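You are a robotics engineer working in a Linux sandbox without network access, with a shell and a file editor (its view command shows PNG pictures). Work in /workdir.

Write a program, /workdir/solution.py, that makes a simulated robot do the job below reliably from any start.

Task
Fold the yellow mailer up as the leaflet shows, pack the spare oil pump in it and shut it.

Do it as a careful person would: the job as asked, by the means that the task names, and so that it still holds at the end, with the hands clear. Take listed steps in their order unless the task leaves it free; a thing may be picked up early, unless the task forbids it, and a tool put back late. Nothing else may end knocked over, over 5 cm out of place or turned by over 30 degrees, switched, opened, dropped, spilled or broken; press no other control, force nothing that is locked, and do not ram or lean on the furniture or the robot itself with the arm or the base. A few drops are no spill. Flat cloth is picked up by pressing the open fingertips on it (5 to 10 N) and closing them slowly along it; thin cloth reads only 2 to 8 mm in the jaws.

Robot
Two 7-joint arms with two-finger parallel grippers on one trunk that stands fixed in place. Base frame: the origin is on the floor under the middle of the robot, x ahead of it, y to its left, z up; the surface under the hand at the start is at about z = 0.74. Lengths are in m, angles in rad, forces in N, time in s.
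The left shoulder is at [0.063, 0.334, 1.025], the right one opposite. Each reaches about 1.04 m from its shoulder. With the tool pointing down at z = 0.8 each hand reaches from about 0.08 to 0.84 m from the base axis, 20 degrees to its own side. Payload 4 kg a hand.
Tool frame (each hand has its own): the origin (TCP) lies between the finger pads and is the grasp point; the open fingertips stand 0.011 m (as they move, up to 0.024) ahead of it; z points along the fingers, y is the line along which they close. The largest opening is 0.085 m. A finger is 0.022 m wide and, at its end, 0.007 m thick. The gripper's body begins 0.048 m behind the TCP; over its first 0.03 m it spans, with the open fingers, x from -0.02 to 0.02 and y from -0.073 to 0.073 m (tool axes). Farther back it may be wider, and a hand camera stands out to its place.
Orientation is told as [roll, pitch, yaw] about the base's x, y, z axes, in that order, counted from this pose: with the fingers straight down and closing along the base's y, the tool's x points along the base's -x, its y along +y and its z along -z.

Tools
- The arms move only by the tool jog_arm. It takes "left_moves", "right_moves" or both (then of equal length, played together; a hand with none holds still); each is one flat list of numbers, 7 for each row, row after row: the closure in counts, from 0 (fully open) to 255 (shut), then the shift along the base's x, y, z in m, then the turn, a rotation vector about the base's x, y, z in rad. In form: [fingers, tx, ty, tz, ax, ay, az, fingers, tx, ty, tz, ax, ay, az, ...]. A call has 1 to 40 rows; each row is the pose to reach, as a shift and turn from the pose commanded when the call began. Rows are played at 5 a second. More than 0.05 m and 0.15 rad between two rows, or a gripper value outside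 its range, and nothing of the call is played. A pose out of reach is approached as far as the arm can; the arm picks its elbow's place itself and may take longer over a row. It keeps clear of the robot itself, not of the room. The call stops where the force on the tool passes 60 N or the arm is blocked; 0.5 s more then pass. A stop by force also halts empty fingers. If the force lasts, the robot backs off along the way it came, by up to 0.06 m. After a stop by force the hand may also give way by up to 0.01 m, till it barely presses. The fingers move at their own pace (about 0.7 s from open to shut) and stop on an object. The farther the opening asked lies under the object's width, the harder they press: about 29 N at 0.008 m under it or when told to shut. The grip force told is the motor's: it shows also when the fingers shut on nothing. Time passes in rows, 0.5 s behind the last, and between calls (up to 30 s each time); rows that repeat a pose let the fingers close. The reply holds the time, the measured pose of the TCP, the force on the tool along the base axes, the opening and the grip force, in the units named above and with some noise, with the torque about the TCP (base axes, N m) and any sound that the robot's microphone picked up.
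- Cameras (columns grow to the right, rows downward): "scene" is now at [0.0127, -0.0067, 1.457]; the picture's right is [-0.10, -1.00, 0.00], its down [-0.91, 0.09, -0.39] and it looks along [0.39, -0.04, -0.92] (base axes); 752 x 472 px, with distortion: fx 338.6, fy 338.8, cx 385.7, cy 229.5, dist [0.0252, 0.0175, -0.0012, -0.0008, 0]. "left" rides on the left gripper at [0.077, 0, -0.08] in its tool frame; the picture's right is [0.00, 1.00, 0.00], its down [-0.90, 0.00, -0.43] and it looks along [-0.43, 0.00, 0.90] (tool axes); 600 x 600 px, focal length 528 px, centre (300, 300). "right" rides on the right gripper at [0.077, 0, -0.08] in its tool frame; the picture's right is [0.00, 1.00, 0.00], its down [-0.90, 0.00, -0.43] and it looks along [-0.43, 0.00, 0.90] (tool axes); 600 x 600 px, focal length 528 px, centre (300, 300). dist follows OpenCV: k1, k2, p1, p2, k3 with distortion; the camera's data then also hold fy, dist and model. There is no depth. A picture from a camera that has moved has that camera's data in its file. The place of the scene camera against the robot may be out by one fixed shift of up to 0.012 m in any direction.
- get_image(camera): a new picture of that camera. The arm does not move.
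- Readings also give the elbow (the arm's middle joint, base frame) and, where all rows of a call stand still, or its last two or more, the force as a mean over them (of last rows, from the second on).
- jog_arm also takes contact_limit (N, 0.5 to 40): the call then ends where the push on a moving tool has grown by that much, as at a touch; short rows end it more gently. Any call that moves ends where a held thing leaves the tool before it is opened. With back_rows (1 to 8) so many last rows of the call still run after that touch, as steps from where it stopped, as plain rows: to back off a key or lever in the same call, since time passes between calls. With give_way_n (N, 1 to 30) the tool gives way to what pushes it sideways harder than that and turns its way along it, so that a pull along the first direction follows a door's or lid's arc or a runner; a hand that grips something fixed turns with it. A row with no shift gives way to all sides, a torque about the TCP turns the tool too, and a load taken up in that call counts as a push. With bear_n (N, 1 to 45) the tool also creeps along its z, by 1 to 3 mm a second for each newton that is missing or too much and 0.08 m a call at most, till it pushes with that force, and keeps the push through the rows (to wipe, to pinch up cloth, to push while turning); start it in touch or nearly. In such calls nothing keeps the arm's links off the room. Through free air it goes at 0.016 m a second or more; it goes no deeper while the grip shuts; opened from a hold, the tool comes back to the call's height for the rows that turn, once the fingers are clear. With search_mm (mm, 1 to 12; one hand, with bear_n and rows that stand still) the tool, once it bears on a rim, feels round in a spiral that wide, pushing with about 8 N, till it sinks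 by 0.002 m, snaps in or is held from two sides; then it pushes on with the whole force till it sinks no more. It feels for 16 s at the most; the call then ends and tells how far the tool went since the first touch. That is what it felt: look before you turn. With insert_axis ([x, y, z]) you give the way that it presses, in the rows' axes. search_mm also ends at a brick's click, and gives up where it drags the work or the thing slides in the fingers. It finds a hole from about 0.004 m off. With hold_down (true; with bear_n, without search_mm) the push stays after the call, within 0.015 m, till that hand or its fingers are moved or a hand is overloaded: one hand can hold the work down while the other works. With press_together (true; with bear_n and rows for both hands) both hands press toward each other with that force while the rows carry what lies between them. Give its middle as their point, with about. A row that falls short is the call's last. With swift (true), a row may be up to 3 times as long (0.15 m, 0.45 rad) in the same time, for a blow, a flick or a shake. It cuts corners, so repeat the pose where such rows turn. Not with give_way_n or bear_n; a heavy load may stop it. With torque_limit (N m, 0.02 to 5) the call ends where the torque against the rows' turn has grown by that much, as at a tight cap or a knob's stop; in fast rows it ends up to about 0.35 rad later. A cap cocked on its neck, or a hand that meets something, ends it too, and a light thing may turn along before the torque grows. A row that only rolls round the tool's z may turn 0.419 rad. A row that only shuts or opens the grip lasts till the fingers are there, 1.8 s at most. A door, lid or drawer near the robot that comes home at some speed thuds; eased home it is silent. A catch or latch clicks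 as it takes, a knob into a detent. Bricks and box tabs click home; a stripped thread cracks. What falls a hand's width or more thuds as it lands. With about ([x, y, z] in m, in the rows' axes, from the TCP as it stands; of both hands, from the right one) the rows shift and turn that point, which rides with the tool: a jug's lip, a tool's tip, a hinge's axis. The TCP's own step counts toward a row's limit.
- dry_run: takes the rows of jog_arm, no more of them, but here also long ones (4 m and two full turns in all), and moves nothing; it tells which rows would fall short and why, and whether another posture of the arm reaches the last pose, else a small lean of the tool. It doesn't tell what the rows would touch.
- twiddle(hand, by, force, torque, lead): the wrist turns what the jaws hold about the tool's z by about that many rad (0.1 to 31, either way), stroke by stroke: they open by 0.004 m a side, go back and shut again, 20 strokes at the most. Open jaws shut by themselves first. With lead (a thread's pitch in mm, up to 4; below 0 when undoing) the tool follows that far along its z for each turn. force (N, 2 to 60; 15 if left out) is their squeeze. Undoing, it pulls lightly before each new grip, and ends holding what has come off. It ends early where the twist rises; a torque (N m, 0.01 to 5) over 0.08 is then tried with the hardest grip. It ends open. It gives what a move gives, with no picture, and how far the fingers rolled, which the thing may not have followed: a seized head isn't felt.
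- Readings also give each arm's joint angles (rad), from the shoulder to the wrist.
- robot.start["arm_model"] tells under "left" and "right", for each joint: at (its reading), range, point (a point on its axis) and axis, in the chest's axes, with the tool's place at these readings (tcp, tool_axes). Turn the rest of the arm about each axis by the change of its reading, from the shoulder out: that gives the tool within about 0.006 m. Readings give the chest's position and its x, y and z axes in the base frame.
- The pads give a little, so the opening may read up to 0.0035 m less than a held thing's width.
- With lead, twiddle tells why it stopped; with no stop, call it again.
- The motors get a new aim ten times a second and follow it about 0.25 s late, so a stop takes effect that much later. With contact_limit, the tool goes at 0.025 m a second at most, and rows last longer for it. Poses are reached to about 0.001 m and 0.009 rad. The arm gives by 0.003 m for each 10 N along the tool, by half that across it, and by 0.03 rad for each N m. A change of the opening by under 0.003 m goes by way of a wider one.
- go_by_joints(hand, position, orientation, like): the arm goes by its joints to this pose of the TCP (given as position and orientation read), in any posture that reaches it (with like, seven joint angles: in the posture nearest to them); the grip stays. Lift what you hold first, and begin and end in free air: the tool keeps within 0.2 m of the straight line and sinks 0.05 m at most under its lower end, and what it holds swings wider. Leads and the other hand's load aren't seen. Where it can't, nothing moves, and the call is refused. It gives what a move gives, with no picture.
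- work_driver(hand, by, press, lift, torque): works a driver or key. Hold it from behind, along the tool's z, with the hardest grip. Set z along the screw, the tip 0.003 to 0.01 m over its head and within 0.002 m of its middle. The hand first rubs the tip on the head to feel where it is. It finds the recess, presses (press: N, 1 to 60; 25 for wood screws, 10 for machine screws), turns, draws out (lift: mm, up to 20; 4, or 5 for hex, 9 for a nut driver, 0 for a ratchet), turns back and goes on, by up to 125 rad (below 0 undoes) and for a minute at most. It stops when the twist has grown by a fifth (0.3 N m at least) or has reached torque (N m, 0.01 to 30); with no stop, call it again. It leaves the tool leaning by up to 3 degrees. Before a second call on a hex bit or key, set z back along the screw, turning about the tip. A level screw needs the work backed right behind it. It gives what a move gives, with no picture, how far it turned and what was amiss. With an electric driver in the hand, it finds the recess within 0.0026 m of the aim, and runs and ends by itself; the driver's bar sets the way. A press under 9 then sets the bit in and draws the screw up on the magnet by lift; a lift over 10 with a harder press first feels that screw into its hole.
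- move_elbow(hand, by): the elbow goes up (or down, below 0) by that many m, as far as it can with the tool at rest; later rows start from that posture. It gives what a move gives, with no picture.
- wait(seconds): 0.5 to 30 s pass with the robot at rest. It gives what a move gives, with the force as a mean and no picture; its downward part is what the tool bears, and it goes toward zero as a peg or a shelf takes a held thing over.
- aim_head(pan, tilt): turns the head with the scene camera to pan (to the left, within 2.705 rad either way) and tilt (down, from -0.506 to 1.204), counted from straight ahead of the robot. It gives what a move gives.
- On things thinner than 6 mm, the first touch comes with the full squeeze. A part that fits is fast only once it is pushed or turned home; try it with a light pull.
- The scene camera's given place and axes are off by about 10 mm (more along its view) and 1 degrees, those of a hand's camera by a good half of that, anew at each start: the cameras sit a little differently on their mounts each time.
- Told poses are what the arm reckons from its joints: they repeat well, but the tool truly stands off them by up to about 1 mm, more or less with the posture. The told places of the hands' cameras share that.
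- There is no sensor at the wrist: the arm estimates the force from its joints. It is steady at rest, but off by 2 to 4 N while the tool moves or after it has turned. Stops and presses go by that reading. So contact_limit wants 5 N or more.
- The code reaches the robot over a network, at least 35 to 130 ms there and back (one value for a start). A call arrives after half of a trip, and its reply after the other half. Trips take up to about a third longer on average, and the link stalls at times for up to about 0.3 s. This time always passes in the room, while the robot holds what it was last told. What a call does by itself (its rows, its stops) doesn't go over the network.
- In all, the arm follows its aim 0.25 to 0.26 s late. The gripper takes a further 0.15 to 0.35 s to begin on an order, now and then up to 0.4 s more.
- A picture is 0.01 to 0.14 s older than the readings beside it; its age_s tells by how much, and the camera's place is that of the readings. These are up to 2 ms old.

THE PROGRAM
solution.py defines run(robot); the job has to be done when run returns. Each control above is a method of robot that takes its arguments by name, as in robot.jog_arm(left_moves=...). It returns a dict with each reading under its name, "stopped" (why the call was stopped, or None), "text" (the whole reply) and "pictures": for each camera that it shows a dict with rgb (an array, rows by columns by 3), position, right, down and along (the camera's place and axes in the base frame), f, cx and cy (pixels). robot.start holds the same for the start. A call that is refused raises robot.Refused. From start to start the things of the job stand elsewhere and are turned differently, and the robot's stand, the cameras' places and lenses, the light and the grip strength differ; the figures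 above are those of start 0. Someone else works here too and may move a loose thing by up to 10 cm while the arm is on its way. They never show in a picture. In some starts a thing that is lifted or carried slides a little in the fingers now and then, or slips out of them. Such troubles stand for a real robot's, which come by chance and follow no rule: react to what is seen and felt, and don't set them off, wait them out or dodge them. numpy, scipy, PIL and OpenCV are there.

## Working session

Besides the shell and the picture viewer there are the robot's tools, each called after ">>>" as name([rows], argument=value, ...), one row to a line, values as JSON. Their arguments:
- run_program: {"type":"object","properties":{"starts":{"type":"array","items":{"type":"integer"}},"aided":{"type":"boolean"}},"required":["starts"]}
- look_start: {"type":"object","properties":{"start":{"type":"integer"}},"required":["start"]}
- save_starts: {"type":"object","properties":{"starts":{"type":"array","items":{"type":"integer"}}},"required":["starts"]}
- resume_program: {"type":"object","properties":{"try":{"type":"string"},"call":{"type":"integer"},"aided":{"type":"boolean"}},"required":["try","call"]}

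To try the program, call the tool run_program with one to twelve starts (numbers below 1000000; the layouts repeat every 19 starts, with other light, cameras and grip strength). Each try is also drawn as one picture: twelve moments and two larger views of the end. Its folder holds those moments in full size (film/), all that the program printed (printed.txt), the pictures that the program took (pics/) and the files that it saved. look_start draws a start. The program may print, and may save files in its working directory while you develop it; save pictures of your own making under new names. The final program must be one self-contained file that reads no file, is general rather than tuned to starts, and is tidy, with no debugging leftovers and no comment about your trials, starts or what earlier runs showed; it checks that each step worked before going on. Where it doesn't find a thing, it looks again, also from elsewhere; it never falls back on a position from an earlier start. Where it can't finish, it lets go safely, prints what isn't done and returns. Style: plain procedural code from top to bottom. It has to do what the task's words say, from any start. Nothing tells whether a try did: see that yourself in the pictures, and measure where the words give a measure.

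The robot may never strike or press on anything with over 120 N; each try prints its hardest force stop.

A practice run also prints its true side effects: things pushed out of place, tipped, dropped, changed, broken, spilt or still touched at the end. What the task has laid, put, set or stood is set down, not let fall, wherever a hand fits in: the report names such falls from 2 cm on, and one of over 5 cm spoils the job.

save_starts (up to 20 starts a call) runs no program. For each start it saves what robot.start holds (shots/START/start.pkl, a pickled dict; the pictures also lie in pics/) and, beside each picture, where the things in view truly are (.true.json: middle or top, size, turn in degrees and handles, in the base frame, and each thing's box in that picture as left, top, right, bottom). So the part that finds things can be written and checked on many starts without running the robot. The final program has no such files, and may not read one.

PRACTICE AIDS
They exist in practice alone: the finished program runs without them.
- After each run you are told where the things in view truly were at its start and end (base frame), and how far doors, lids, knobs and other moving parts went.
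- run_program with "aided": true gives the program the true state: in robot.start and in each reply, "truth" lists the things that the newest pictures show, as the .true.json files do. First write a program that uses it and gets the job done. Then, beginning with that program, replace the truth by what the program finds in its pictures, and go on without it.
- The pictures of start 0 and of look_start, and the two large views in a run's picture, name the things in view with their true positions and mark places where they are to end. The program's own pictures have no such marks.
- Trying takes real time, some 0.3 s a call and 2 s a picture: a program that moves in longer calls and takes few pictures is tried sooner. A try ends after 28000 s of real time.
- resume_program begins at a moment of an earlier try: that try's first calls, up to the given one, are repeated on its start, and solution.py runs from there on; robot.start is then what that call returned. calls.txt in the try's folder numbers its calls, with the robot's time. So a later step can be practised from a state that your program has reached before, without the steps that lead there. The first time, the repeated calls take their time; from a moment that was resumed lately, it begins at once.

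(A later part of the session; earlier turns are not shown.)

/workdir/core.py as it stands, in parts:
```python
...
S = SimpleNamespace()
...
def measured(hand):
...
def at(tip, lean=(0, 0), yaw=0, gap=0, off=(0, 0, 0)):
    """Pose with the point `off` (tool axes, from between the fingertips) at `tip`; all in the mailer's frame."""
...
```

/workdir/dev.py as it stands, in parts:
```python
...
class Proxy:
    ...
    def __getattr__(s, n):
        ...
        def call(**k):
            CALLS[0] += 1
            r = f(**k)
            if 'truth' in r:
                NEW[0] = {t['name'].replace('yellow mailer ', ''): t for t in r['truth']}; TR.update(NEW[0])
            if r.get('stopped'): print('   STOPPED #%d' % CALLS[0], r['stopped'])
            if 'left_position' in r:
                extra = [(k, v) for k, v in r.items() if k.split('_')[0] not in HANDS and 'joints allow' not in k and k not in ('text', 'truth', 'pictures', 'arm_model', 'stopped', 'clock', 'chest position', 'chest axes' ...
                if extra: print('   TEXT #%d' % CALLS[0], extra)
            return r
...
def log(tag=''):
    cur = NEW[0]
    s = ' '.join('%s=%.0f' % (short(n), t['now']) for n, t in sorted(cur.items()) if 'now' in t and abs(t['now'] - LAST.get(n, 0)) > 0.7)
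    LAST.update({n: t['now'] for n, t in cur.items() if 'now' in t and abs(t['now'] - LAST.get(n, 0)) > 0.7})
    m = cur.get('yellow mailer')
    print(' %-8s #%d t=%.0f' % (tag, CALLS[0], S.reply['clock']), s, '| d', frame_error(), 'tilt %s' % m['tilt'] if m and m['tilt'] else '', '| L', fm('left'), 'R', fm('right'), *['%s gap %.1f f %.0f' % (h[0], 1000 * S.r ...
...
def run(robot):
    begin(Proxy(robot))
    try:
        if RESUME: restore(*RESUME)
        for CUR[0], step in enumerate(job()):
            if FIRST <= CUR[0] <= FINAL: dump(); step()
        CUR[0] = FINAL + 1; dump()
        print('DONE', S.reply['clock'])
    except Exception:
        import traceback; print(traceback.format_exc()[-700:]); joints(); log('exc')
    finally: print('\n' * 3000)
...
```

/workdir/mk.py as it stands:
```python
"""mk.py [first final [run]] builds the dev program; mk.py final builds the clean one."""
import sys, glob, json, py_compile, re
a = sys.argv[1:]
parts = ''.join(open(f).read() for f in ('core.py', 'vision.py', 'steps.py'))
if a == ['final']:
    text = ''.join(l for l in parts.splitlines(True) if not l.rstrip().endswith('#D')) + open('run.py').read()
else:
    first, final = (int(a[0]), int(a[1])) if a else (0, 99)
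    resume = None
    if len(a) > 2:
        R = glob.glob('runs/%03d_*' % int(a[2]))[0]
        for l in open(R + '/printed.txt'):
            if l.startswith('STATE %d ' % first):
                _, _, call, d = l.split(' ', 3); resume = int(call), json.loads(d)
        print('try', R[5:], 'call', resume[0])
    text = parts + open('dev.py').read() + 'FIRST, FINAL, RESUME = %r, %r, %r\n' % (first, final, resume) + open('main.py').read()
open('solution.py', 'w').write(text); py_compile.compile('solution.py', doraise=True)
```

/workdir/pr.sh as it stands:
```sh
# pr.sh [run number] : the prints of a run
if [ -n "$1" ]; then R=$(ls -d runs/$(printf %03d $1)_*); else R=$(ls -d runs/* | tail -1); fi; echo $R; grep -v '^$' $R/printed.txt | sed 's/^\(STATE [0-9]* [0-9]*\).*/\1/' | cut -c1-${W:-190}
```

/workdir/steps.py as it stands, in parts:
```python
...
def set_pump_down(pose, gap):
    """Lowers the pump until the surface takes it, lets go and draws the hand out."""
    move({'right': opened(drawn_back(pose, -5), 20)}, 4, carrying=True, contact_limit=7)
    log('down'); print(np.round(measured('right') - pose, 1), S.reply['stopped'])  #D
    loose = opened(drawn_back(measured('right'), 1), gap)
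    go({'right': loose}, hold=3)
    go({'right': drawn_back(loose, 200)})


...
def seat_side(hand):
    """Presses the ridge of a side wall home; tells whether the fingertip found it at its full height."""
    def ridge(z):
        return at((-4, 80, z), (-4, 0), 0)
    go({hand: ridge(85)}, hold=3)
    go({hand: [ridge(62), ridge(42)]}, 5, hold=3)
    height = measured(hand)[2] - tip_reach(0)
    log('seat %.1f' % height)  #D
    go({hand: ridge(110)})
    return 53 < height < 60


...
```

>>> resume_program(try="043_start0", call=182, aided=true)

```text
start 0: the program ran to its end; ended at 859 s after 166 calls; force stops 0; side effects: none; picture: runs/046_start0/film.png
truly, at the start (base frame, m): yellow mailer middle [0.459, 0.181, 0.741], turned -92.0 degrees; spare oil pump middle [0.448, -0.183, 0.757], turned 137.0 degrees; yellow mailer inside top [0.463, 0.181, 0.743], turned -92.0 degrees; yellow mailer left inner wall middle [0.466, 0.358, 0.741], turned to 0.0 degrees (shut 90.0, open 0.0); yellow mailer left wall top middle [0.465, 0.328, 0.741], turned to 0.0 degrees (shut 90.0, open 0.0); yellow mailer left outer wall middle [0.464, 0.297, 0.741], turned to -0.0 degrees (shut 90.0, open 0.0); yellow mailer right inner wall middle [0.451, 0.004, 0.741], turned to 0.0 degrees (shut 90.0, open 0.0); yellow mailer left back ear middle [0.546, 0.287, 0.741], turned to 0.0 degrees (shut 90.0, open 0.0); yellow mailer right wall top middle [0.452, 0.035, 0.741], turned to 0.0 degrees (shut 90.0, open 0.0); yellow mailer left front ear middle [0.381, 0.295, 0.741], turned to -0.0 degrees (shut 90.0, open 0.0); yellow mailer left lid wing middle [0.63, 0.271, 0.741], turned to 0.0 degrees (shut 90.0, open 0.0); yellow mailer right back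 ear middle [0.537, 0.068, 0.741], turned to 0.0 degrees (shut 90.0, open 0.0); yellow mailer right outer wall middle [0.454, 0.065, 0.741], turned to -0.0 degrees (shut 90.0, open 0.0); yellow mailer back wall middle [0.543, 0.178, 0.741], turned to -0.0 degrees (shut 90.0, open 0.0); yellow mailer right lid wing middle [0.622, 0.077, 0.741], turned to 0.0 degrees (shut 90.0, open 0.0); yellow mailer front wall middle [0.375, 0.185, 0.741], turned to 0.0 degrees (shut 90.0, open 0.0)
truly, at the end (base frame, m): yellow mailer middle [0.454, 0.134, 0.741], turned 90.0 degrees; spare oil pump middle [0.455, 0.132, 0.76], turned 90.0 degrees; yellow mailer inside top [0.45, 0.134, 0.743], turned 90.0 degrees; yellow mailer right wall top middle [0.455, 0.219, 0.796], turned to 92.7 degrees (shut 90.0, open 0.0); yellow mailer right outer wall middle [0.455, 0.222, 0.769], turned to 89.5 degrees (shut 90.0, open 0.0); yellow mailer right lid wing middle [0.455, 0.21, 0.774], turned to 91.5 degrees (shut 90.0, open 0.0); yellow mailer right inner wall middle [0.455, 0.215, 0.769], turned to 86.5 degrees (shut 90.0, open 0.0); yellow mailer lid middle [0.454, 0.134, 0.794], turned to 91.1 degrees (shut 90.0, open 0.0); yellow mailer left wall top middle [0.454, 0.049, 0.796], turned to 90.9 degrees (shut 90.0, open 0.0); yellow mailer left outer wall middle [0.454, 0.045, 0.769], turned to 89.5 degrees (shut 90.0, open 0.0); yellow mailer back wall middle [0.398, 0.134, 0.769], turned to 91.4 degrees (shut 90.0, open 0.0); yellow mailer left back ear middle [0.423, 0.049, 0.767], turned to 89.5 degrees (shut 90.0, open 0.0); yellow mailer left inner wall middle [0.454, 0.053, 0.769], turned to 88.4 degrees (shut 90.0, open 0.0); yellow mailer left lid wing middle [0.454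, 0.058, 0.774], turned to 93.4 degrees (shut 90.0, open 0.0); yellow mailer left front ear middle [0.487, 0.049, 0.769], turned to 89.5 degrees (shut 90.0, open 0.0); yellow mailer tuck flap middle [0.508, 0.134, 0.768], turned to 88.4 degrees (shut 90.0, open 0.0)
truly, parts that move: yellow mailer left inner wall turns from 90 (shut) to 0 (open) degrees: 0 at the start, 0 to 108.8 on the way, 88.4 at the end; yellow mailer left wall top turns from 90 (shut) to 0 (open) degrees: 0 at the start, -0.2 to 98 on the way, 90.9 at the end; yellow mailer left outer wall turns from 90 (shut) to 0 (open) degrees: -0 at the start, -0.1 to 90.5 on the way, 89.5 at the end; yellow mailer right inner wall turns from 90 (shut) to 0 (open) degrees: 0 at the start, 0 to 108.6 on the way, 86.5 at the end; yellow mailer left back ear turns from 90 (shut) to 0 (open) degrees: 0 at the start, -11.8 to 150.7 on the way, 89.5 at the end; yellow mailer right wall top turns from 90 (shut) to 0 (open) degrees: 0 at the start, -0.8 to 98.1 on the way, 92.7 at the end; yellow mailer left front ear turns from 90 (shut) to 0 (open) degrees: -0 at the start, -14.3 to 147.1 on the way, 89.5 at the end; yellow mailer left lid wing turns from 90 (shut) to 0 (open) degrees: 0 at the start, 0 to 157.9 on the way, 93.4 at the end
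```

```bash
cd /workdir && sh pr.sh
```

```text
runs/046_start0
STATE 10 182
== fold the right side  #182 t=464
   fit #185 sl q=0.92 [453.2 131.7 180.2] err [0.9, 0.7, -0.1] doubt [0.1 0.1 0. ] z 740.3 cpu 0.4
   fit #191 sr q=0.98 [452.5 132.  180.3] err [-0.1, 1.0, -0.1] doubt [0.1 0.1 0. ] z 740.3 cpu 0.2
 square   #195 t=491 bw=87 fw=88 lbe=88 lfe=86 lid=2 rbe=88 rfe=88 tf=14 | d [-0.3, 1.4, -0.3]  | L [6, -7, 30] R [-1, 0, -1]
   fit #199 sr q=0.97 [453.3 132.2 180.1] err [0.2, 1.5, -0.0] doubt [0.1 0.1 0. ] z 740.3 cpu 0.3
 flick    #201 t=500 liw=39 lwt=11 | d [-0.0, 1.9, 0.1]  | L [7, -14, 32] R [-1, 10, 6] r gap 53.5 f 6
 rest     #202 t=503 liw=15 lwt=-0 | d [-0.0, 1.9, 0.1]  | L [6, -7, 31] R [-3, 0, 0]
 arc      #204 t=510 lbe=90 lfe=90 liw=31 low=90 lwt=11 | d [-0.3, 1.9, 0.1]  | L [6, -7, 30] R [-2, 3, 0] r gap 30.0 f 1
 top      #208 t=524 lwt=81 | d [-0.5, 2.0, -0.1]  | L [6, -6, 31] R [-2, -1, 3]
 roof     #209 t=527 lbe=88 lfe=86 liw=17 low=51 lwt=42 | d [-0.5, 2.0, -0.1]  | L [6, -6, 31] R [-2, -1, -2]
 gather   #215 t=535 fw=87 lbe=90 lfe=90 liw=28 low=90 lwt=74 | d [-0.8, 2.0, -0.1]  | L [5, -6, 30] R [-1, 2, 1] r gap 46.1 f 2
 low      #219 t=543 liw=62 lwt=98 | d [-0.9, -0.8, -1.1]  | L [0, -4, 3] R [-3, 0, 2]
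 pinched  #220 t=550 bw=87 liw=109 lwt=71 | d [0.6, 1.2, -0.1]  | L [0, -4, 3] R [-1, -2, 3] r gap 9.1 f 11
   TEXT #221 [('heard', 'click, click')]
 pressed  #221 t=553 liw=100 lwt=80 | d [0.1, 0.2, -0.1]  | L [0, -4, 3] R [2, 3, 16] r gap 9.1 f 28
 seat 51.6 #225 t=560 liw=88 low=90 lwt=93 lid=1 | d [0.1, 4.5, -1.1]  | L [0, -4, 3] R [0, -1, 16]
 end      #229 t=567 low=90 lwt=92 | d [1.1, 7.0, -1.1]  | L [0, -3, 2] R [-2, -2, -1]
   fit #230 s q=0.98 [452.9 126.9 179. ] err [0.6, 1.6, -0.0] doubt [0.2 0.2 0.1] z 740.3 cpu 0.1
folds {'right outer': 90}
STATE 11 230
== fold the left side  #230 t=567
   fit #233 sr q=0.96 [453.1 126.2 179. ] err [0.8, 1.2, 0.0] doubt [0.1 0.1 0. ] z 740.3 cpu 0.4
   fit #240 sl q=0.98 [454.  127.1 179.2] err [0.6, 1.1, -0.0] doubt [0.2 0.1 0.1] z 740.3 cpu 0.2
 flick    #242 t=586 riw=40 rwt=11 | d [-0.7, -0.7, -0.1]  | L [1, -13, 9] R [3, 11, 27] l gap 53.3 f 5
 rest     #243 t=588 riw=16 rwt=-0 | d [-0.7, -0.9, -0.1]  | L [-1, -3, 3] R [0, 5, 25]
 arc      #245 t=596 rbe=90 rfe=90 riw=30 row=90 rwt=10 | d [-0.9, -0.9, 0.1]  | L [-2, -7, 4] R [2, 3, 25] l gap 30.0 f 1
 top      #249 t=609 riw=32 rwt=84 | d [-1.2, -0.9, 0.1]  | L [1, -5, 6] R [0, 3, 24]
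 roof     #250 t=613 rbe=88 rfe=88 riw=18 row=51 rwt=42 | d [-1.2, -0.9, -0.0]  | L [-1, -4, 3] R [2, 3, 24]
 gather   #256 t=622 rbe=89 rfe=89 riw=28 row=89 rwt=74 | d [-1.2, -1.2, 0.1]  | L [0, -5, 4] R [2, 3, 25] l gap 46.1 f 1
 low      #260 t=631 riw=61 rwt=98 | d [0.2, 0.9, 0.0]  | L [1, -4, 5] R [0, 0, 0] l gap 27.1 f 1
 pinched  #261 t=638 riw=109 rwt=72 | d [0.7, 0.1, 0.0]  | L [0, -3, 5] R [-2, 0, -1] l gap 9.1 f 10
   TEXT #262 [('heard', 'click, click')]
 pressed  #262 t=640 riw=100 rwt=80 | d [0.2, 0.4, 0.1]  | L [1, -2, 19] R [-2, 0, -1] l gap 9.1 f 28
 seat 51.0 #266 t=648 riw=86 rwt=94 | d [0.3, -4.9, 1.0]  | L [5, -3, 25] R [0, 1, 0]
 end      #270 t=655 rwt=93 | d [0.8, -5.6, 1.1]  | L [0, -4, 3] R [-2, 1, 0]
   fit #271 s q=0.98 [454.4 134.1 179.9] err [1.1, 1.4, 0.4] doubt [0.2 0.2 0.1] z 740.3 cpu 0.1
folds {'left outer': 89}
STATE 12 271
== pack the pump  #271 t=655
   fit #272 s q=0.98 [454.4 134.1 179.9] err [1.1, 1.4, 0.4] doubt [0.2 0.2 0.1] z 740.3 cpu 0.2
pump [ 460. -188.  359.] [ 450. -188.    1.] ([454, -190, 757], -179.0, 0)
   fit #279 s q=0.98 [454.3 134.1 179.8] err [1.0, 1.2, 0.4] doubt [0.2 0.2 0.1] z 740.3 cpu 0.2
   STOPPED #281 stopped in row 6 (right hand): the force on the tool changed by as much as was asked; the commanded pose now lies on the row's line, as far along as the tool got
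   TEXT #281 [('stopped in row 6 (right hand)', "the force on the tool changed by as much as was asked; the commanded pose now lies on the row's line, as far along as the tool got")]
 down     #281 t=674  | d [1.0, 1.2, 0.4]  | L [1, -5, 3] R [-1, 0, -3] r gap 34.1 f 28
[-0.   0.  -0.3 -0.1 -0.2  0.2  0.1] stopped in row 6 (right hand): the force on the tool changed by as much as was asked; the commanded pose now lies on the row's line, as far along as the 
 end      #285 t=686  | d [1.0, 1.2, 0.4]  | L [0, -3, 3] R [-2, 0, -1]
pump ends [[ -1. -54.   0.]
 [ -0.  56.   0.]] ([454, 131, 760], 90.0, 0) [455. 133. 270.]
STATE 13 289
== fold the right wing  #289 t=700
   fit #292 sl q=0.98 [454.3 134.1 179.9] err [1.0, 1.1, 0.2] doubt [0.2 0.2 0.1] z 740.3 cpu 0.2
 grip     #294 t=709 tf=12 | d [0.5, 1.1, 0.2]  | L [0, -2, 3] R [1, 1, -2] l gap 3.1 f 24
 158      #296 t=717 llw=157 lid=-1 tf=14 | d [-2.0, 1.1, 0.1]  | L [0, -4, 4] R [-3, 4, -2] l gap 2.9 f 24
 end      #303 t=740 llw=94 | d [-1.7, 1.3, 0.1]  | L [1, -3, 4] R [0, 0, -3]
   fit #304 s q=0.99 [456.7 133.9 179.7] err [0.7, 1.1, 0.3] doubt [0.2 0.2 0.1] z 740.3 cpu 0.2
folds {'right wing': 88}
STATE 14 304
== fold the left wing  #304 t=740
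   fit #307 sr q=0.98 [456.6 133.8 179.9] err [0.6, 1.1, 0.1] doubt [0.2 0.2 0.1] z 740.3 cpu 0.3
 grip     #309 t=750 lid=1 tf=13 | d [0.8, 1.1, 0.1]  | L [0, -4, 4] R [-1, 2, 0] r gap 2.9 f 24
 158      #311 t=758 rlw=153 | d [1.8, 0.8, 0.1]  | L [0, -6, 3] R [-1, 3, -2] r gap 2.9 f 24
 end      #318 t=782 lid=2 rlw=92 tf=12 | d [1.8, 0.6, 0.3]  | L [1, -4, 3] R [-1, -1, -2]
   fit #319 s q=0.99 [455.  134.5 180. ] err [0.2, 1.3, 0.3] doubt [0.2 0.2 0.2] z 740.3 cpu 0.3
folds {'left wing': 87}
STATE 15 319
== fold the tuck flap  #319 t=782
   fit #322 sr q=0.99 [454.9 134.6 180.1] err [0.2, 1.4, 0.2] doubt [0.2 0.2 0.1] z 740.3 cpu 0.4
 122      #324 t=795 lid=0 tf=118 | d [0.2, 1.4, 0.2]  | L [0, -4, 4] R [-3, 1, 1]
 end      #328 t=809 tf=70 | d [0.1, 1.3, 0.2]  | L [1, -4, 2] R [-1, 1, -2]
   fit #329 s q=0.99 [454.9 134.6 179.9] err [0.1, 1.4, 0.4] doubt [0.2 0.2 0.2] z 740.3 cpu 0.2
folds {'tuck': 73}
STATE 16 329
== shut the lid  #329 t=809
   fit #332 sr q=0.99 [454.1 134.4 180.2] err [-0.6, 1.4, -0.0] doubt [0.1 0.2 0.1] z 740.3 cpu 0.5
 136      #336 t=829 bw=91 lid=41 | d [-3.6, 0.2, -0.8]  | L [2, -2, 4] R [-3, 3, -2]
 (140, 83, -7) #338 t=832 lid=45 tf=85 | d [-3.1, 0.2, -1.2]  | L [0, -3, 5] R [-4, 3, 0]
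 (146, 73, -11) #339 t=833 lid=51 tf=97 | d [-3.1, 0.5, -1.0]  | L [0, -2, 5] R [-2, 3, -2] l gap 52.1 f 2
 (153, 66, -14) #340 t=835 lid=58 tf=104 | d [-3.1, 0.2, -1.0]  | L [-1, -2, 7] R [-1, 2, -1] l gap 52.3 f 2
 (160, 61, -16) #341 t=836 lid=65 tf=105 | d [-1.6, 0.2, -1.0]  | L [-2, -2, 6] R [-1, 3, 0] l gap 52.8 f 3
 (165, 59, -16) #342 t=837 lid=70 tf=103 | d [0.9, 0.2, -0.5]  | L [-2, -2, 6] R [-1, 3, 1] l gap 52.3 f 2
 shut     #343 t=842 lid=91 tf=88 | d [-0.1, 0.4, -0.5]  | L [3, -4, 12] R [-1, 3, -1] l gap 84.7 f 6
 end      #347 t=859  | d [-0.1, 0.4, -0.5]  | L [0, -5, 2] R [-1, -1, -3]
   fit #348 s q=0.96 [454.8 135.2 179.6] err [0.5, 1.2, 0.2] doubt [0.2 0.3 0.2] z 740.3 cpu 0.2
folds {'lid': 91}
STATE 100 348
DONE 858.8
```

```bash
cd /workdir && python3 - <<'E'
s=open('steps.py').read()
s=s.replace("return at((-4, 80, z), (-4, 0), 0)","return at((-4, 82.5, z), (-4, 0), 0)").replace("[ridge(62), ridge(42)]","[ridge(62), ridge(45)]")
s=s.replace("    log('down'); print(np.round(measured('right') - pose, 1), S.reply['stopped'])  #D","    log('down %.1f' % (measured('right') - pose)[2])  #D")
open('steps.py','w').write(s)
s=open('dev.py').read()
s=s.replace("print('   STOPPED #%d' % CALLS[0], r['stopped'])","print('   STOPPED #%d' % CALLS[0], r['stopped'][:110])").replace("and 'mean' not in k]","and 'mean' not in k and not k.startswith('stopped')]")
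open('dev.py','w').write(s)
E
mkdir -p bak/b; cp core.py vision.py steps.py dev.py mk.py bak/b/; python3 mk.py
```

```text
(no output)
```

>>> run_program(starts=[4,9,15,16], aided=true)

```text
start 4: the program ran to its end; ended at 341 s after 142 calls; force stops 0; side effects: none; picture: runs/047_start4/film.png
truly, at the start (base frame, m): yellow mailer middle [0.61, 0.159, 0.741], turned -25.0 degrees; spare oil pump middle [0.545, -0.043, 0.757], turned 34.0 degrees; yellow mailer inside top [0.612, 0.163, 0.743], turned -25.0 degrees; yellow mailer left inner wall middle [0.45, 0.235, 0.741], turned to 0.0 degrees (shut 90.0, open 0.0); yellow mailer left wall top middle [0.478, 0.222, 0.741], turned to 0.0 degrees (shut 90.0, open 0.0); yellow mailer left outer wall middle [0.506, 0.209, 0.741], turned to -0.0 degrees (shut 90.0, open 0.0); yellow mailer left back ear middle [0.547, 0.281, 0.741], turned to 0.0 degrees (shut 90.0, open 0.0); yellow mailer left front ear middle [0.476, 0.132, 0.741], turned to -0.0 degrees (shut 90.0, open 0.0); yellow mailer left lid wing middle [0.595, 0.352, 0.741], turned to 0.0 degrees (shut 90.0, open 0.0); yellow mailer back wall middle [0.647, 0.235, 0.741], turned to -0.0 degrees (shut 90.0, open 0.0); yellow mailer front wall middle [0.574, 0.083, 0.741], turned to 0.0 degrees (shut 90.0, open 0.0); yellow mailer lid middle [0.682, 0.309, 0.741], turned to -0.0 degrees (shut 90.0, open 0.0); yellow mailer right front ear middle [0.674, 0.037, 0.741], turned to -0.0 degrees (shut 90.0, open 0.0); yellow mailer tuck flap middle [0.716, 0.38, 0.741], turned to -0.0 degrees (shut 90.0, open 0.0); yellow mailer right back ear middle [0.745, 0.186, 0.741], turned to 0.0 degrees (shut 90.0, open 0.0);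 yellow mailer right outer wall middle [0.715, 0.109, 0.741], turned to -0.0 degrees (shut 90.0, open 0.0)
truly, at the end (base frame, m): yellow mailer middle [0.472, 0.131, 0.741], turned 90.0 degrees; spare oil pump middle [0.486, -0.189, 0.757], turned 0.0 degrees; yellow mailer inside top [0.468, 0.132, 0.743], turned 90.0 degrees; yellow mailer tuck flap middle [0.39, 0.132, 0.928], turned to 13.7 degrees (shut 90.0, open 0.0); yellow mailer lid middle [0.397, 0.132, 0.85], turned to 0.7 degrees (shut 90.0, open 0.0); yellow mailer right lid wing middle [0.397, 0.229, 0.851], turned to 0.4 degrees (shut 90.0, open 0.0); yellow mailer front wall middle [0.53, 0.131, 0.769], turned to 86.8 degrees (shut 90.0, open 0.0); yellow mailer left lid wing middle [0.397, 0.035, 0.851], turned to 0.6 degrees (shut 90.0, open 0.0); yellow mailer right front ear middle [0.536, 0.24, 0.767], turned to -13.2 degrees (shut 90.0, open 0.0); yellow mailer back wall middle [0.411, 0.132, 0.769], turned to 80.1 degrees (shut 90.0, open 0.0); yellow mailer left front ear middle [0.535, 0.022, 0.767], turned to -13.2 degrees (shut 90.0, open 0.0); yellow mailer right back ear middle [0.406, 0.241, 0.766], turned to -12.4 degrees (shut 90.0, open 0.0); yellow mailer right outer wall middle [0.472, 0.247, 0.742], turned to 0.2 degrees (shut 90.0, open 0.0); yellow mailer right wall top middle [0.472, 0.278, 0.742], turned to -0.5 degrees (shut 90.0, open 0.0); yellow mailer left back ear middle [0.405, 0.023, 0.766], turned to -12.4 degrees (shut 90.0, open 0.0); yellow mailer left outer wall middle [0.471, 0.015, 0.742], turned to 0.1 degrees (shut 90.0, open 0.0)
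truly, parts that move: yellow mailer left inner wall turns from 90 (shut) to 0 (open) degrees: 0 at the start, 0 to 0 on the way, -0 at the end; yellow mailer left wall top turns from 90 (shut) to 0 (open) degrees: 0 at the start, 0 to 0 on the way, -0 at the end; yellow mailer left outer wall turns from 90 (shut) to 0 (open) degrees: -0 at the start, -0 to 0.5 on the way, 0.1 at the end; yellow mailer left back ear turns from 90 (shut) to 0 (open) degrees: 0 at the start, -27.9 to 1.2 on the way, -12.4 at the end; yellow mailer left front ear turns from 90 (shut) to 0 (open) degrees: -0 at the start, -27.9 to 1.2 on the way, -13.2 at the end; yellow mailer left lid wing turns from 90 (shut) to 0 (open) degrees: 0 at the start, 0 to 0.7 on the way, 0.6 at the end; yellow mailer back wall turns from 90 (shut) to 0 (open) degrees: -0 at the start, -0.1 to 148.2 on the way, 80.1 at the end; yellow mailer front wall turns from 90 (shut) to 0 (open) degrees: 0 at the start, 0 to 146.9 on the way, 86.8 at the end

start 9: the program ran to its end; ended at 422 s after 197 calls; force stops 0; side effects: none; picture: runs/047_start9/film.png
truly, at the start (base frame, m): yellow mailer middle [0.408, 0.146, 0.741], turned -54.0 degrees; spare oil pump middle [0.353, -0.083, 0.757], turned 8.0 degrees; yellow mailer inside top [0.411, 0.149, 0.743], turned -54.0 degrees; yellow mailer right inner wall middle [0.512, 0.003, 0.741], turned to 0.0 degrees (shut 90.0, open 0.0); yellow mailer right wall top middle [0.495, 0.028, 0.741], turned to 0.0 degrees (shut 90.0, open 0.0); yellow mailer left lid wing middle [0.487, 0.324, 0.741], turned to 0.0 degrees (shut 90.0, open 0.0); yellow mailer right outer wall middle [0.476, 0.053, 0.741], turned to -0.0 degrees (shut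 90.0, open 0.0); yellow mailer right front ear middle [0.406, 0.009, 0.741], turned to -0.0 degrees (shut 90.0, open 0.0); yellow mailer left back ear middle [0.41, 0.284, 0.741], turned to 0.0 degrees (shut 90.0, open 0.0); yellow mailer right back ear middle [0.54, 0.106, 0.741], turned to 0.0 degrees (shut 90.0, open 0.0); yellow mailer lid middle [0.543, 0.244, 0.741], turned to -0.0 degrees (shut 90.0, open 0.0); yellow mailer tuck flap middle [0.606, 0.291, 0.741], turned to -0.0 degrees (shut 90.0, open 0.0); yellow mailer back wall middle [0.476, 0.196, 0.741], turned to -0.0 degrees (shut 90.0, open 0.0); yellow mailer left inner wall middle [0.304, 0.29, 0.741], turned to 0.0 degrees (shut 90.0, open 0.0); yellow mailer left wall top middle [0.322, 0.265, 0.741], turned to 0.0 degrees (shut 90.0, open 0.0); yellow mailer left outer wall middle [0.34, 0.24, 0.741], turned to -0.0 degrees (shut 90.0, open 0.0)
truly, at the end (base frame, m): yellow mailer middle [0.416, 0.128, 0.741], turned 90.0 degrees; spare oil pump middle [0.416, -0.189, 0.757], turned -1.0 degrees; yellow mailer inside top [0.412, 0.128, 0.743], turned 90.0 degrees; yellow mailer right lid wing middle [0.344, 0.225, 0.852], turned to 0.6 degrees (shut 90.0, open 0.0); yellow mailer tuck flap middle [0.339, 0.128, 0.928], turned to 14.3 degrees (shut 90.0, open 0.0); yellow mailer right inner wall middle [0.416, 0.305, 0.742], turned to 0.7 degrees (shut 90.0, open 0.0); yellow mailer right front ear middle [0.48, 0.236, 0.767], turned to -15.1 degrees (shut 90.0, open 0.0); yellow mailer left lid wing middle [0.343, 0.031, 0.852], turned to 0.2 degrees (shut 90.0, open 0.0); yellow mailer right wall top middle [0.416, 0.274, 0.742], turned to -0.8 degrees (shut 90.0, open 0.0); yellow mailer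 right back ear middle [0.35, 0.237, 0.767], turned to -12.6 degrees (shut 90.0, open 0.0); yellow mailer right outer wall middle [0.416, 0.244, 0.742], turned to 0.2 degrees (shut 90.0, open 0.0); yellow mailer lid middle [0.343, 0.128, 0.85], turned to 0.8 degrees (shut 90.0, open 0.0); yellow mailer left inner wall middle [0.416, -0.05, 0.742], turned to -0.0 degrees (shut 90.0, open 0.0); yellow mailer left wall top middle [0.416, -0.019, 0.742], turned to -0.0 degrees (shut 90.0, open 0.0); yellow mailer left front ear middle [0.48, 0.019, 0.767], turned to -15.1 degrees (shut 90.0, open 0.0); yellow mailer left back ear middle [0.35, 0.018, 0.767], turned to -12.7 degrees (shut 90.0, open 0.0)
truly, parts that move: yellow mailer right inner wall turns from 90 (shut) to 0 (open) degrees: 0 at the start, 0 to 0.9 on the way, 0.7 at the end; yellow mailer right wall top turns from 90 (shut) to 0 (open) degrees: 0 at the start, -0.9 to 0 on the way, -0.8 at the end; yellow mailer left lid wing turns from 90 (shut) to 0 (open) degrees: 0 at the start, 0 to 0.3 on the way, 0.2 at the end; yellow mailer right outer wall turns from 90 (shut) to 0 (open) degrees: -0 at the start, -0 to 0.9 on the way, 0.2 at the end; yellow mailer right front ear turns from 90 (shut) to 0 (open) degrees: -0 at the start, -32.4 to 0.1 on the way, -15.1 at the end; yellow mailer left back ear turns from 90 (shut) to 0 (open) degrees: 0 at the start, -27.8 to 0.4 on the way, -12.7 at the end; yellow mailer right back ear turns from 90 (shut) to 0 (open) degrees: 0 at the start, -27.8 to 1.2 on the way, -12.6 at the end; yellow mailer lid turns from 90 (shut) to 0 (open) degrees: -0 at the start, -0 to 4.4 on the way, 0.8 at the end

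start 15: the program ran to its end; ended at 441 s after 192 calls; force stops 0; side effects: none; picture: runs/047_start15/film.png
truly, at the start (base frame, m): yellow mailer middle [0.502, 0.141, 0.741], turned -147.0 degrees; spare oil pump middle [0.402, -0.05, 0.757], turned 71.0 degrees; yellow mailer inside top [0.504, 0.138, 0.743], turned -147.0 degrees; yellow mailer right lid wing middle [0.511, -0.052, 0.741], turned to 0.0 degrees (shut 90.0, open 0.0); yellow mailer tuck flap middle [0.635, -0.065, 0.741], turned to -0.0 degrees (shut 90.0, open 0.0); yellow mailer lid middle [0.592, 0.001, 0.741], turned to -0.0 degrees (shut 90.0, open 0.0); yellow mailer right back ear middle [0.454, 0.012, 0.741], turned to 0.0 degrees (shut 90.0, open 0.0); yellow mailer front wall middle [0.457, 0.212, 0.741], turned to 0.0 degrees (shut 90.0, open 0.0); yellow mailer left front ear middle [0.549, 0.27, 0.741], turned to -0.0 degrees (shut 90.0, open 0.0); yellow mailer back wall middle [0.547, 0.07, 0.741], turned to -0.0 degrees (shut 90.0, open 0.0); yellow mailer left outer wall middle [0.599, 0.204, 0.741], turned to -0.0 degrees (shut 90.0, open 0.0); yellow mailer right front ear middle [0.365, 0.151, 0.741], turned to -0.0 degrees (shut 90.0, open 0.0); yellow mailer left wall top middle [0.625, 0.221, 0.741], turned to 0.0 degrees (shut 90.0, open 0.0); yellow mailer left lid wing middle [0.674, 0.053, 0.741], turned to 0.0 degrees (shut 90.0, open 0.0); yellow mailer right outer wall middle [0.404, 0.078, 0.741], turned to -0.0 degrees (shut 90.0, open 0.0); yellow mailer right wall top middle [0.378, 0.062, 0.741], turned to 0.0 degrees (shut 90.0, open 0.0)
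truly, at the end (base frame, m): yellow mailer middle [0.449, 0.146, 0.742], turned -37.0 degrees; spare oil pump middle [0.459, -0.19, 0.757], turned 0.0 degrees; yellow mailer inside top [0.452, 0.15, 0.743], turned -37.0 degrees; yellow mailer left lid wing middle [0.473, 0.339, 0.742], turned to 0.2 degrees (shut 90.0, open 0.0); yellow mailer left back ear middle [0.412, 0.278, 0.742], turned to 0.3 degrees (shut 90.0, open 0.0); yellow mailer lid middle [0.55, 0.279, 0.741], turned to 0.0 degrees (shut 90.0, open 0.0); yellow mailer tuck flap middle [0.597, 0.342, 0.742], turned to 0.0 degrees (shut 90.0, open 0.0); yellow mailer left wall top middle [0.332, 0.235, 0.742], turned to 0.0 degrees (shut 90.0, open 0.0); yellow mailer left inner wall middle [0.308, 0.253, 0.742], turned to -0.0 degrees (shut 90.0, open 0.0); yellow mailer left outer wall middle [0.357, 0.216, 0.742], turned to 0.1 degrees (shut 90.0, open 0.0); yellow mailer back wall middle [0.5, 0.214, 0.742], turned to -0.1 degrees (shut 90.0, open 0.0); yellow mailer right front ear middle [0.498, 0.03, 0.767], turned to -13.1 degrees (shut 90.0, open 0.0); yellow mailer left front ear middle [0.324, 0.161, 0.767], turned to -13.1 degrees (shut 90.0, open 0.0); yellow mailer front wall middle [0.415, 0.1, 0.769], turned to 86.7 degrees (shut 90.0, open 0.0); yellow mailer right lid wing middle [0.628, 0.222, 0.742], turned to 0.4 degrees (shut 90.0, open 0.0); yellow mailer right back ear middle [0.587, 0.146, 0.742], turned to 1.1 degrees (shut 90.0, open 0.0)
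truly, parts that move: yellow mailer right lid wing turns from 90 (shut) to 0 (open) degrees: 0 at the start, 0 to 0.4 on the way, 0.4 at the end; yellow mailer tuck flap turns from 90 (shut) to 0 (open) degrees: -0 at the start, -0 to 0.1 on the way, 0 at the end; yellow mailer lid turns from 90 (shut) to 0 (open) degrees: -0 at the start, -0 to 0.1 on the way, 0 at the end; yellow mailer right back ear turns from 90 (shut) to 0 (open) degrees: 0 at the start, 0 to 1.2 on the way, 1.1 at the end; yellow mailer front wall turns from 90 (shut) to 0 (open) degrees: 0 at the start, 0 to 146.7 on the way, 86.7 at the end; yellow mailer left front ear turns from 90 (shut) to 0 (open) degrees: -0 at the start, -27.9 to 0.1 on the way, -13.1 at the end; yellow mailer back wall turns from 90 (shut) to 0 (open) degrees: -0 at the start, -0.1 to -0 on the way, -0.1 at the end; yellow mailer left outer wall turns from 90 (shut) to 0 (open) degrees: -0 at the start, -0 to 0.1 on the way, 0.1 at the end

start 16: the program ran to its end; ended at 369 s after 159 calls; force stops 0; side effects: none; picture: runs/047_start16/film.png
truly, at the start (base frame, m): yellow mailer middle [0.501, 0.317, 0.741], turned 122.0 degrees; spare oil pump middle [0.628, -0.062, 0.757], turned 169.0 degrees; yellow mailer inside top [0.497, 0.315, 0.743], turned 122.0 degrees; yellow mailer right outer wall middle [0.44, 0.416, 0.741], turned to -0.0 degrees (shut 90.0, open 0.0); yellow mailer right wall top middle [0.424, 0.442, 0.741], turned to 0.0 degrees (shut 90.0, open 0.0); yellow mailer right front ear middle [0.514, 0.454, 0.741], turned to -0.0 degrees (shut 90.0, open 0.0); yellow mailer right inner wall middle [0.408, 0.468, 0.741], turned to 0.0 degrees (shut 90.0, open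 0.0); yellow mailer right back ear middle [0.373, 0.367, 0.741], turned to 0.0 degrees (shut 90.0, open 0.0); yellow mailer front wall middle [0.572, 0.361, 0.741], turned to 0.0 degrees (shut 90.0, open 0.0); yellow mailer back wall middle [0.429, 0.273, 0.741], turned to -0.0 degrees (shut 90.0, open 0.0); yellow mailer right lid wing middle [0.307, 0.312, 0.741], turned to 0.0 degrees (shut 90.0, open 0.0); yellow mailer left front ear middle [0.628, 0.267, 0.741], turned to -0.0 degrees (shut 90.0, open 0.0); yellow mailer lid middle [0.359, 0.23, 0.741], turned to -0.0 degrees (shut 90.0, open 0.0); yellow mailer left outer wall middle [0.561, 0.218, 0.741], turned to -0.0 degrees (shut 90.0, open 0.0); yellow mailer left back ear middle [0.487, 0.18, 0.741], turned to 0.0 degrees (shut 90.0, open 0.0); yellow mailer left wall top middle [0.577, 0.192, 0.741], turned to 0.0 degrees (shut 90.0, open 0.0)
truly, at the end (base frame, m): yellow mailer middle [0.463, 0.127, 0.741], turned -27.0 degrees; spare oil pump middle [0.455, -0.19, 0.757], turned -180.0 degrees; yellow mailer inside top [0.465, 0.131, 0.743], turned -27.0 degrees; yellow mailer left lid wing middle [0.453, 0.321, 0.742], turned to 1.2 degrees (shut 90.0, open 0.0); yellow mailer left back ear middle [0.403, 0.251, 0.742], turned to 1.2 degrees (shut 90.0, open 0.0); yellow mailer tuck flap middle [0.574, 0.346, 0.742], turned to -0.0 degrees (shut 90.0, open 0.0); yellow mailer lid middle [0.539, 0.276, 0.742], turned to -0.0 degrees (shut 90.0, open 0.0); yellow mailer back wall middle [0.501, 0.203, 0.742], turned to 0.0 degrees (shut 90.0, open 0.0); yellow mailer left wall top middle [0.332, 0.194, 0.742], turned to 0.3 degrees (shut 90.0, open 0.0); yellow mailer left outer wall middle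 [0.36, 0.18, 0.742], turned to 0.2 degrees (shut 90.0, open 0.0); yellow mailer left inner wall middle [0.305, 0.207, 0.742], turned to 0.0 degrees (shut 90.0, open 0.0); yellow mailer right front ear middle [0.524, 0.004, 0.742], turned to 0.4 degrees (shut 90.0, open 0.0); yellow mailer right lid wing middle [0.626, 0.233, 0.742], turned to 0.7 degrees (shut 90.0, open 0.0); yellow mailer front wall middle [0.426, 0.053, 0.742], turned to 0.0 degrees (shut 90.0, open 0.0); yellow mailer right back ear middle [0.599, 0.152, 0.742], turned to 0.8 degrees (shut 90.0, open 0.0); yellow mailer left front ear middle [0.328, 0.103, 0.742], turned to 0.1 degrees (shut 90.0, open 0.0)
truly, parts that move: yellow mailer right outer wall turns from 90 (shut) to 0 (open) degrees: -0 at the start, -0 to 0.1 on the way, 0.1 at the end; yellow mailer right wall top turns from 90 (shut) to 0 (open) degrees: 0 at the start, 0 to 0.1 on the way, 0.1 at the end; yellow mailer right front ear turns from 90 (shut) to 0 (open) degrees: -0 at the start, -0 to 0.4 on the way, 0.4 at the end; yellow mailer right inner wall turns from 90 (shut) to 0 (open) degrees: 0 at the start, 0 to 0 on the way, 0 at the end; yellow mailer right back ear turns from 90 (shut) to 0 (open) degrees: 0 at the start, 0 to 0.9 on the way, 0.8 at the end; yellow mailer front wall turns from 90 (shut) to 0 (open) degrees: 0 at the start, 0 to 0.1 on the way, 0 at the end; yellow mailer back wall turns from 90 (shut) to 0 (open) degrees: -0 at the start, -0.1 to -0 on the way, 0 at the end; yellow mailer right lid wing turns from 90 (shut) to 0 (open) degrees: 0 at the start, 0 to 0.8 on the way, 0.7 at the end
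```

```bash
cd /workdir && for r in 47 48 49 50; do sh pr.sh $r | grep -v 'fit #\|^STATE' | tail -12; done
```

```text
runs/047_start9/printed.txt:Traceback (most recent call last):
runs/047_start9/printed.txt:  File "solution.py", line 1188, in run
runs/047_start9/printed.txt:    if FIRST <= CUR[0] <= FINAL: dump(); step()
runs/047_start9/printed.txt:                                         ~~~~^^
runs/047_start9/printed.txt:  File "solution.py", line 1109, in <lambda>
runs/047_start9/printed.txt:    yield lambda: carry_out(f'fold the {hand} ears', lambda: fold_ears(hand), lambda: folded({f'{hand} back ear': 45, f'{hand} front ear': 45}), BOX_HEADING)
runs/047_start9/printed.txt:                  ~~~~~~~~~^^^^^^^^^^^^^^^^^^^^^^^^^^^^^^^^^^^^^^^^^^^^^^^^^^^^^^^^^^^^^^^^^^^^^^^^^^^^^^^^^^^^^^^^^^^^^^^^^^^^^^^^^^^^^^^^^^^^^^^^^^^^^^^^^^
runs/047_start9/printed.txt:  File "solution.py", line 1086, in carry_out
runs/047_start9/printed.txt:    raise Failed(f'"{what}" did not work')
runs/047_start9/printed.txt:<run_path>.Failed: "fold the right ears" did not work
runs/047_start9/printed.txt:   J [-0.007, 0.176, 0.159, 1.717, -0.03, 1.25, 0.169] [0.428, 0.222, 0.113, 1.66, -0.023, 1.264, -0.309] elbows [0.135, 0.336, 1.4387] [0.147, -0.296, 1.4348]
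runs/047_start9/printed.txt: exc      #197 t=422  | d [-0.1, -0.4, -0.3]  | L [-2, -2, -7] R [0, 1, -1]


grep: runs/047_start15: Is a directory
grep: runs/047_start16: Is a directory
grep: runs/047_start4: Is a directory
ls: cannot access 'runs/048_*': No such file or directory
grep: /printed.txt: No such file or directory
ls: cannot access 'runs/049_*': No such file or directory
grep: /printed.txt: No such file or directory
ls: cannot access 'runs/050_*': No such file or directory
grep: /printed.txt: No such file or directory
```

```bash
cd /workdir && cat > pr.sh <<'E'
# pr.sh [run number [start]] : the prints of a run
if [ -n "$2" ]; then R=runs/$(printf %03d $1)_start$2; elif [ -n "$1" ]; then R=$(ls -d runs/$(printf %03d $1)_* | head -1); else R=$(ls -d runs/* | tail -1); fi; echo $R; grep -v '^$' $R/printed.txt | sed 's/^\(STATE [0-9]* [0-9]*\).*/\1/; s/ doubt.*//; s/  */ /g' | cut -c1-${W:-170}
E
sed -i "s|R = glob.glob('runs/%03d_\*' % int(a\[2\]))\[0\]|R = glob.glob('runs/%03d_start%s' % (int(a[2]), a[3] if len(a) > 3 else '*'))[0]|" mk.py
sed -i "s|import traceback; print(traceback.format_exc()\[-700:\]); joints(); log('exc')|import traceback; t = traceback.format_exc(); print(t.splitlines()[-1] if 'Failed' in t.splitlines()[-1] else t[-700:]); joints(); log('exc')|" dev.py
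sh pr.sh 47 4 | grep -v '^STATE\|File\|\^\|yield\|raise F'
```

```text
runs/047_start4
 fit #5 s q=0.96 [600.3 152.3 64.6] err [10.3, -6.1, 0.4]
 fit #7 l q=0.45 [602.9 163.4 64. ] err [-0.7, -8.6, 0.7]
 fit #9 ls q=0.67 [602. 164.2 64.1] err [-1.0, -9.7, 0.9]
 fit #10 s q=0.96 [602. 164.2 64.1] err [-1.1, -9.7, 0.9]
room 361.914246913332 842.8121240375812 -350.12549992917536 [471.91424691 130. ]
== move the pump aside #10 t=31
pump [536. -34. 35.] [532. -50. 214.] ([545, -43, 757], 34.0, 0)
 STOPPED #18 stopped in row 6 (right hand): the force on the tool changed by as much as was asked; the commanded pose now l
 down 0.5 #18 t=43 | d [-1.0, -9.8, 0.5] | L [4, 5, -1] R [3, 1, -1] r gap 34.0 f 34
 end #22 t=50 | d [-1.1, -9.7, 0.9] | L [4, 6, -3] R [2, 0, 0]
 fit #24 s q=0.96 [602. 164.2 64.1] err [-1.1, -9.7, 0.9]
== slide the blank #24 t=50
 end #35 t=75 lbe=1 lfe=1 | d [-80.8, 80.6, -2.1] | L [3, 6, -1] R [4, 0, 2]
 fit #36 s q=0.05 [600.7 157.5 64.8] err [-73.1, 83.2, -2.8]
 fit #36 s q=0.95 [485.4 132.6 61.2] err [-0.9, -10.6, 0.8]
 fit #53 lllrrrs q=0.87 [493.5 126.6 61.8] err [0.5, -0.6, 0.2]
== fold the front wall #53 t=127
 fit #56 sl q=0.85 [493.9 126.9 61.8] err [-0.0, -0.5, 0.0]
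 fit #63 sr q=0.86 [494.1 126.4 61.7] err [0.2, -0.9, 0.0]
 flick #65 t=146 fw=48 | d [0.8, -1.7, 0.1] | L [11, 13, 25] R [-10, 2, 5] r gap 53.6 f 7
 rest #66 t=148 fw=20 | d [0.8, -1.7, 0.1] | L [5, 13, 24] R [1, 2, 0]
 157 #68 t=157 fw=144 lfe=-18 rfe=-18 | d [0.7, -1.9, -0.0] | L [4, 12, 23] R [-9, 4, 12] r gap 53.6 f 5
 end #75 t=182 fw=87 lfe=-13 rfe=-13 | d [1.2, -2.4, -0.1] | L [5, 6, 0] R [1, 1, 1]
 fit #76 s q=0.94 [496.1 126.7 61.6] err [0.0, -1.0, 0.4]
folds {'front': 70}
== raise the back wall #76 t=182
 fit #79 sr q=0.95 [496.4 126.2 61.6] err [0.3, -0.3, 0.0]
 fit #87 sl q=0.94 [498.7 129.5 61.6] err [-1.1, -0.8, 0.1]
 flick #89 t=207 tf=54 | d [3.6, -1.8, 0.2] | L [12, 6, 3] R [-16, 4, 25] l gap 52.4 f 5
 rest #90 t=209 tf=24 | d [3.6, -1.8, 0.2] | L [3, 5, -1] R [-5, 2, 22]
 grip #93 t=217 tf=66 | d [3.6, -1.8, 0.2] | L [8, 4, -2] R [-5, 2, 22] l gap 2.8 f 29
 pulled #100 t=240 bw=105 lid=4 tf=-6 | d [2.7, -2.3, 0.4] tilt 2 | L [10, 1, -16] R [-10, 5, 27] l gap 2.8 f 29
 end #107 t=262 bw=56 lid=1 tf=14 | d [1.3, -3.0, 0.4] | L [4, 6, -1] R [2, 1, -1]
 fit #108 s q=0.93 [501.8 130.1 61.6] err [-0.6, -0.6, 0.4]
folds {'back': 55}
== set the back wall #108 t=262
 fit #111 sr q=0.89 [500.4 129.9 61.8] err [0.2, -1.7, 0.2]
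 fit #117 sr q=0.93 [502.2 131.9 61.8] err [-0.6, -2.2, 0.2]
 159 #120 t=287 bw=141 lbe=-6 rbe=-6 riw=1 rwt=-1 | d [-0.6, -2.2, 0.2] | L [10, 9, 15] R [-8, 7, 30]
 end #127 t=315 bw=87 lbe=-12 rbe=-12 | d [-1.3, -1.7, 0.2] | L [4, 6, -1] R [3, 2, 0]
 fit #128 s q=0.83 [502. 130.3 62. ] err [0.2, -1.0, -0.0]
folds {'back': 87}
== fold the right ears #128 t=315
== turn the box #128 t=315
 fit #131 sr q=0.59 [502.2 130.4 62. ] err [0.0, -0.9, -0.2]
 fit #131 sr q=0.67 [502.2 130.7 61.9] err [-0.2, -1.1, -0.1]
 TEXT #138 [('right hand out of reach, approached as far as the arm can', 'row 4 (row 4: joint 4 at its end (1 is at the shoulder); short by 0.023 m and 0.0 rad)')]
fold the right ears: a move was stopped: right hand out of reach, approached as far as the arm can: row 4 (row 4: joint 4 at its end (1 is at the shoulder); short by 0.02
 TEXT #140 [('right hand out of reach, approached as far as the arm can', 'row 1 (row 1: joint 4 at its end (1 is at the shoulder); short by 0.003 m and 0.0 rad)')]
 TEXT #141 [('right hand out of reach, approached as far as the arm can', 'row 1 (row 1: joint 4 at its end (1 is at the shoulder); short by 0.007 m and 0.0 rad)')]
 TEXT #142 [('right hand out of reach, approached as far as the arm can', 'row 1 (row 1: joint 4 at its end (1 is at the shoulder); short by 0.011 m and 0.0 rad)')]
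 home()
 go({hand: [raised(S.pose[hand], 260), opened(raised(S.pose[hand], 260), 0)] for hand in away}, 40)
<run_path>.Failed: a move was stopped: right hand out of reach, approached as far as the arm can: row 1 (row 1: joint 4 at its end (1 is at the shoulder); short by 0.011 
 J [0.005, 0.176, 0.171, 1.723, -0.031, 1.244, 0.171] [0.785, 1.178, 0.15, 0.021, -0.192, 1.969, 0.77] elbows [0.1351, 0.3349, 1.4388] [0.339, -0.0589, 1.1849]
 exc #142 t=341 bw=80 | d [0.1, -1.3, 0.0] | L [5, -5, -1] R [2, -2, 1]
```

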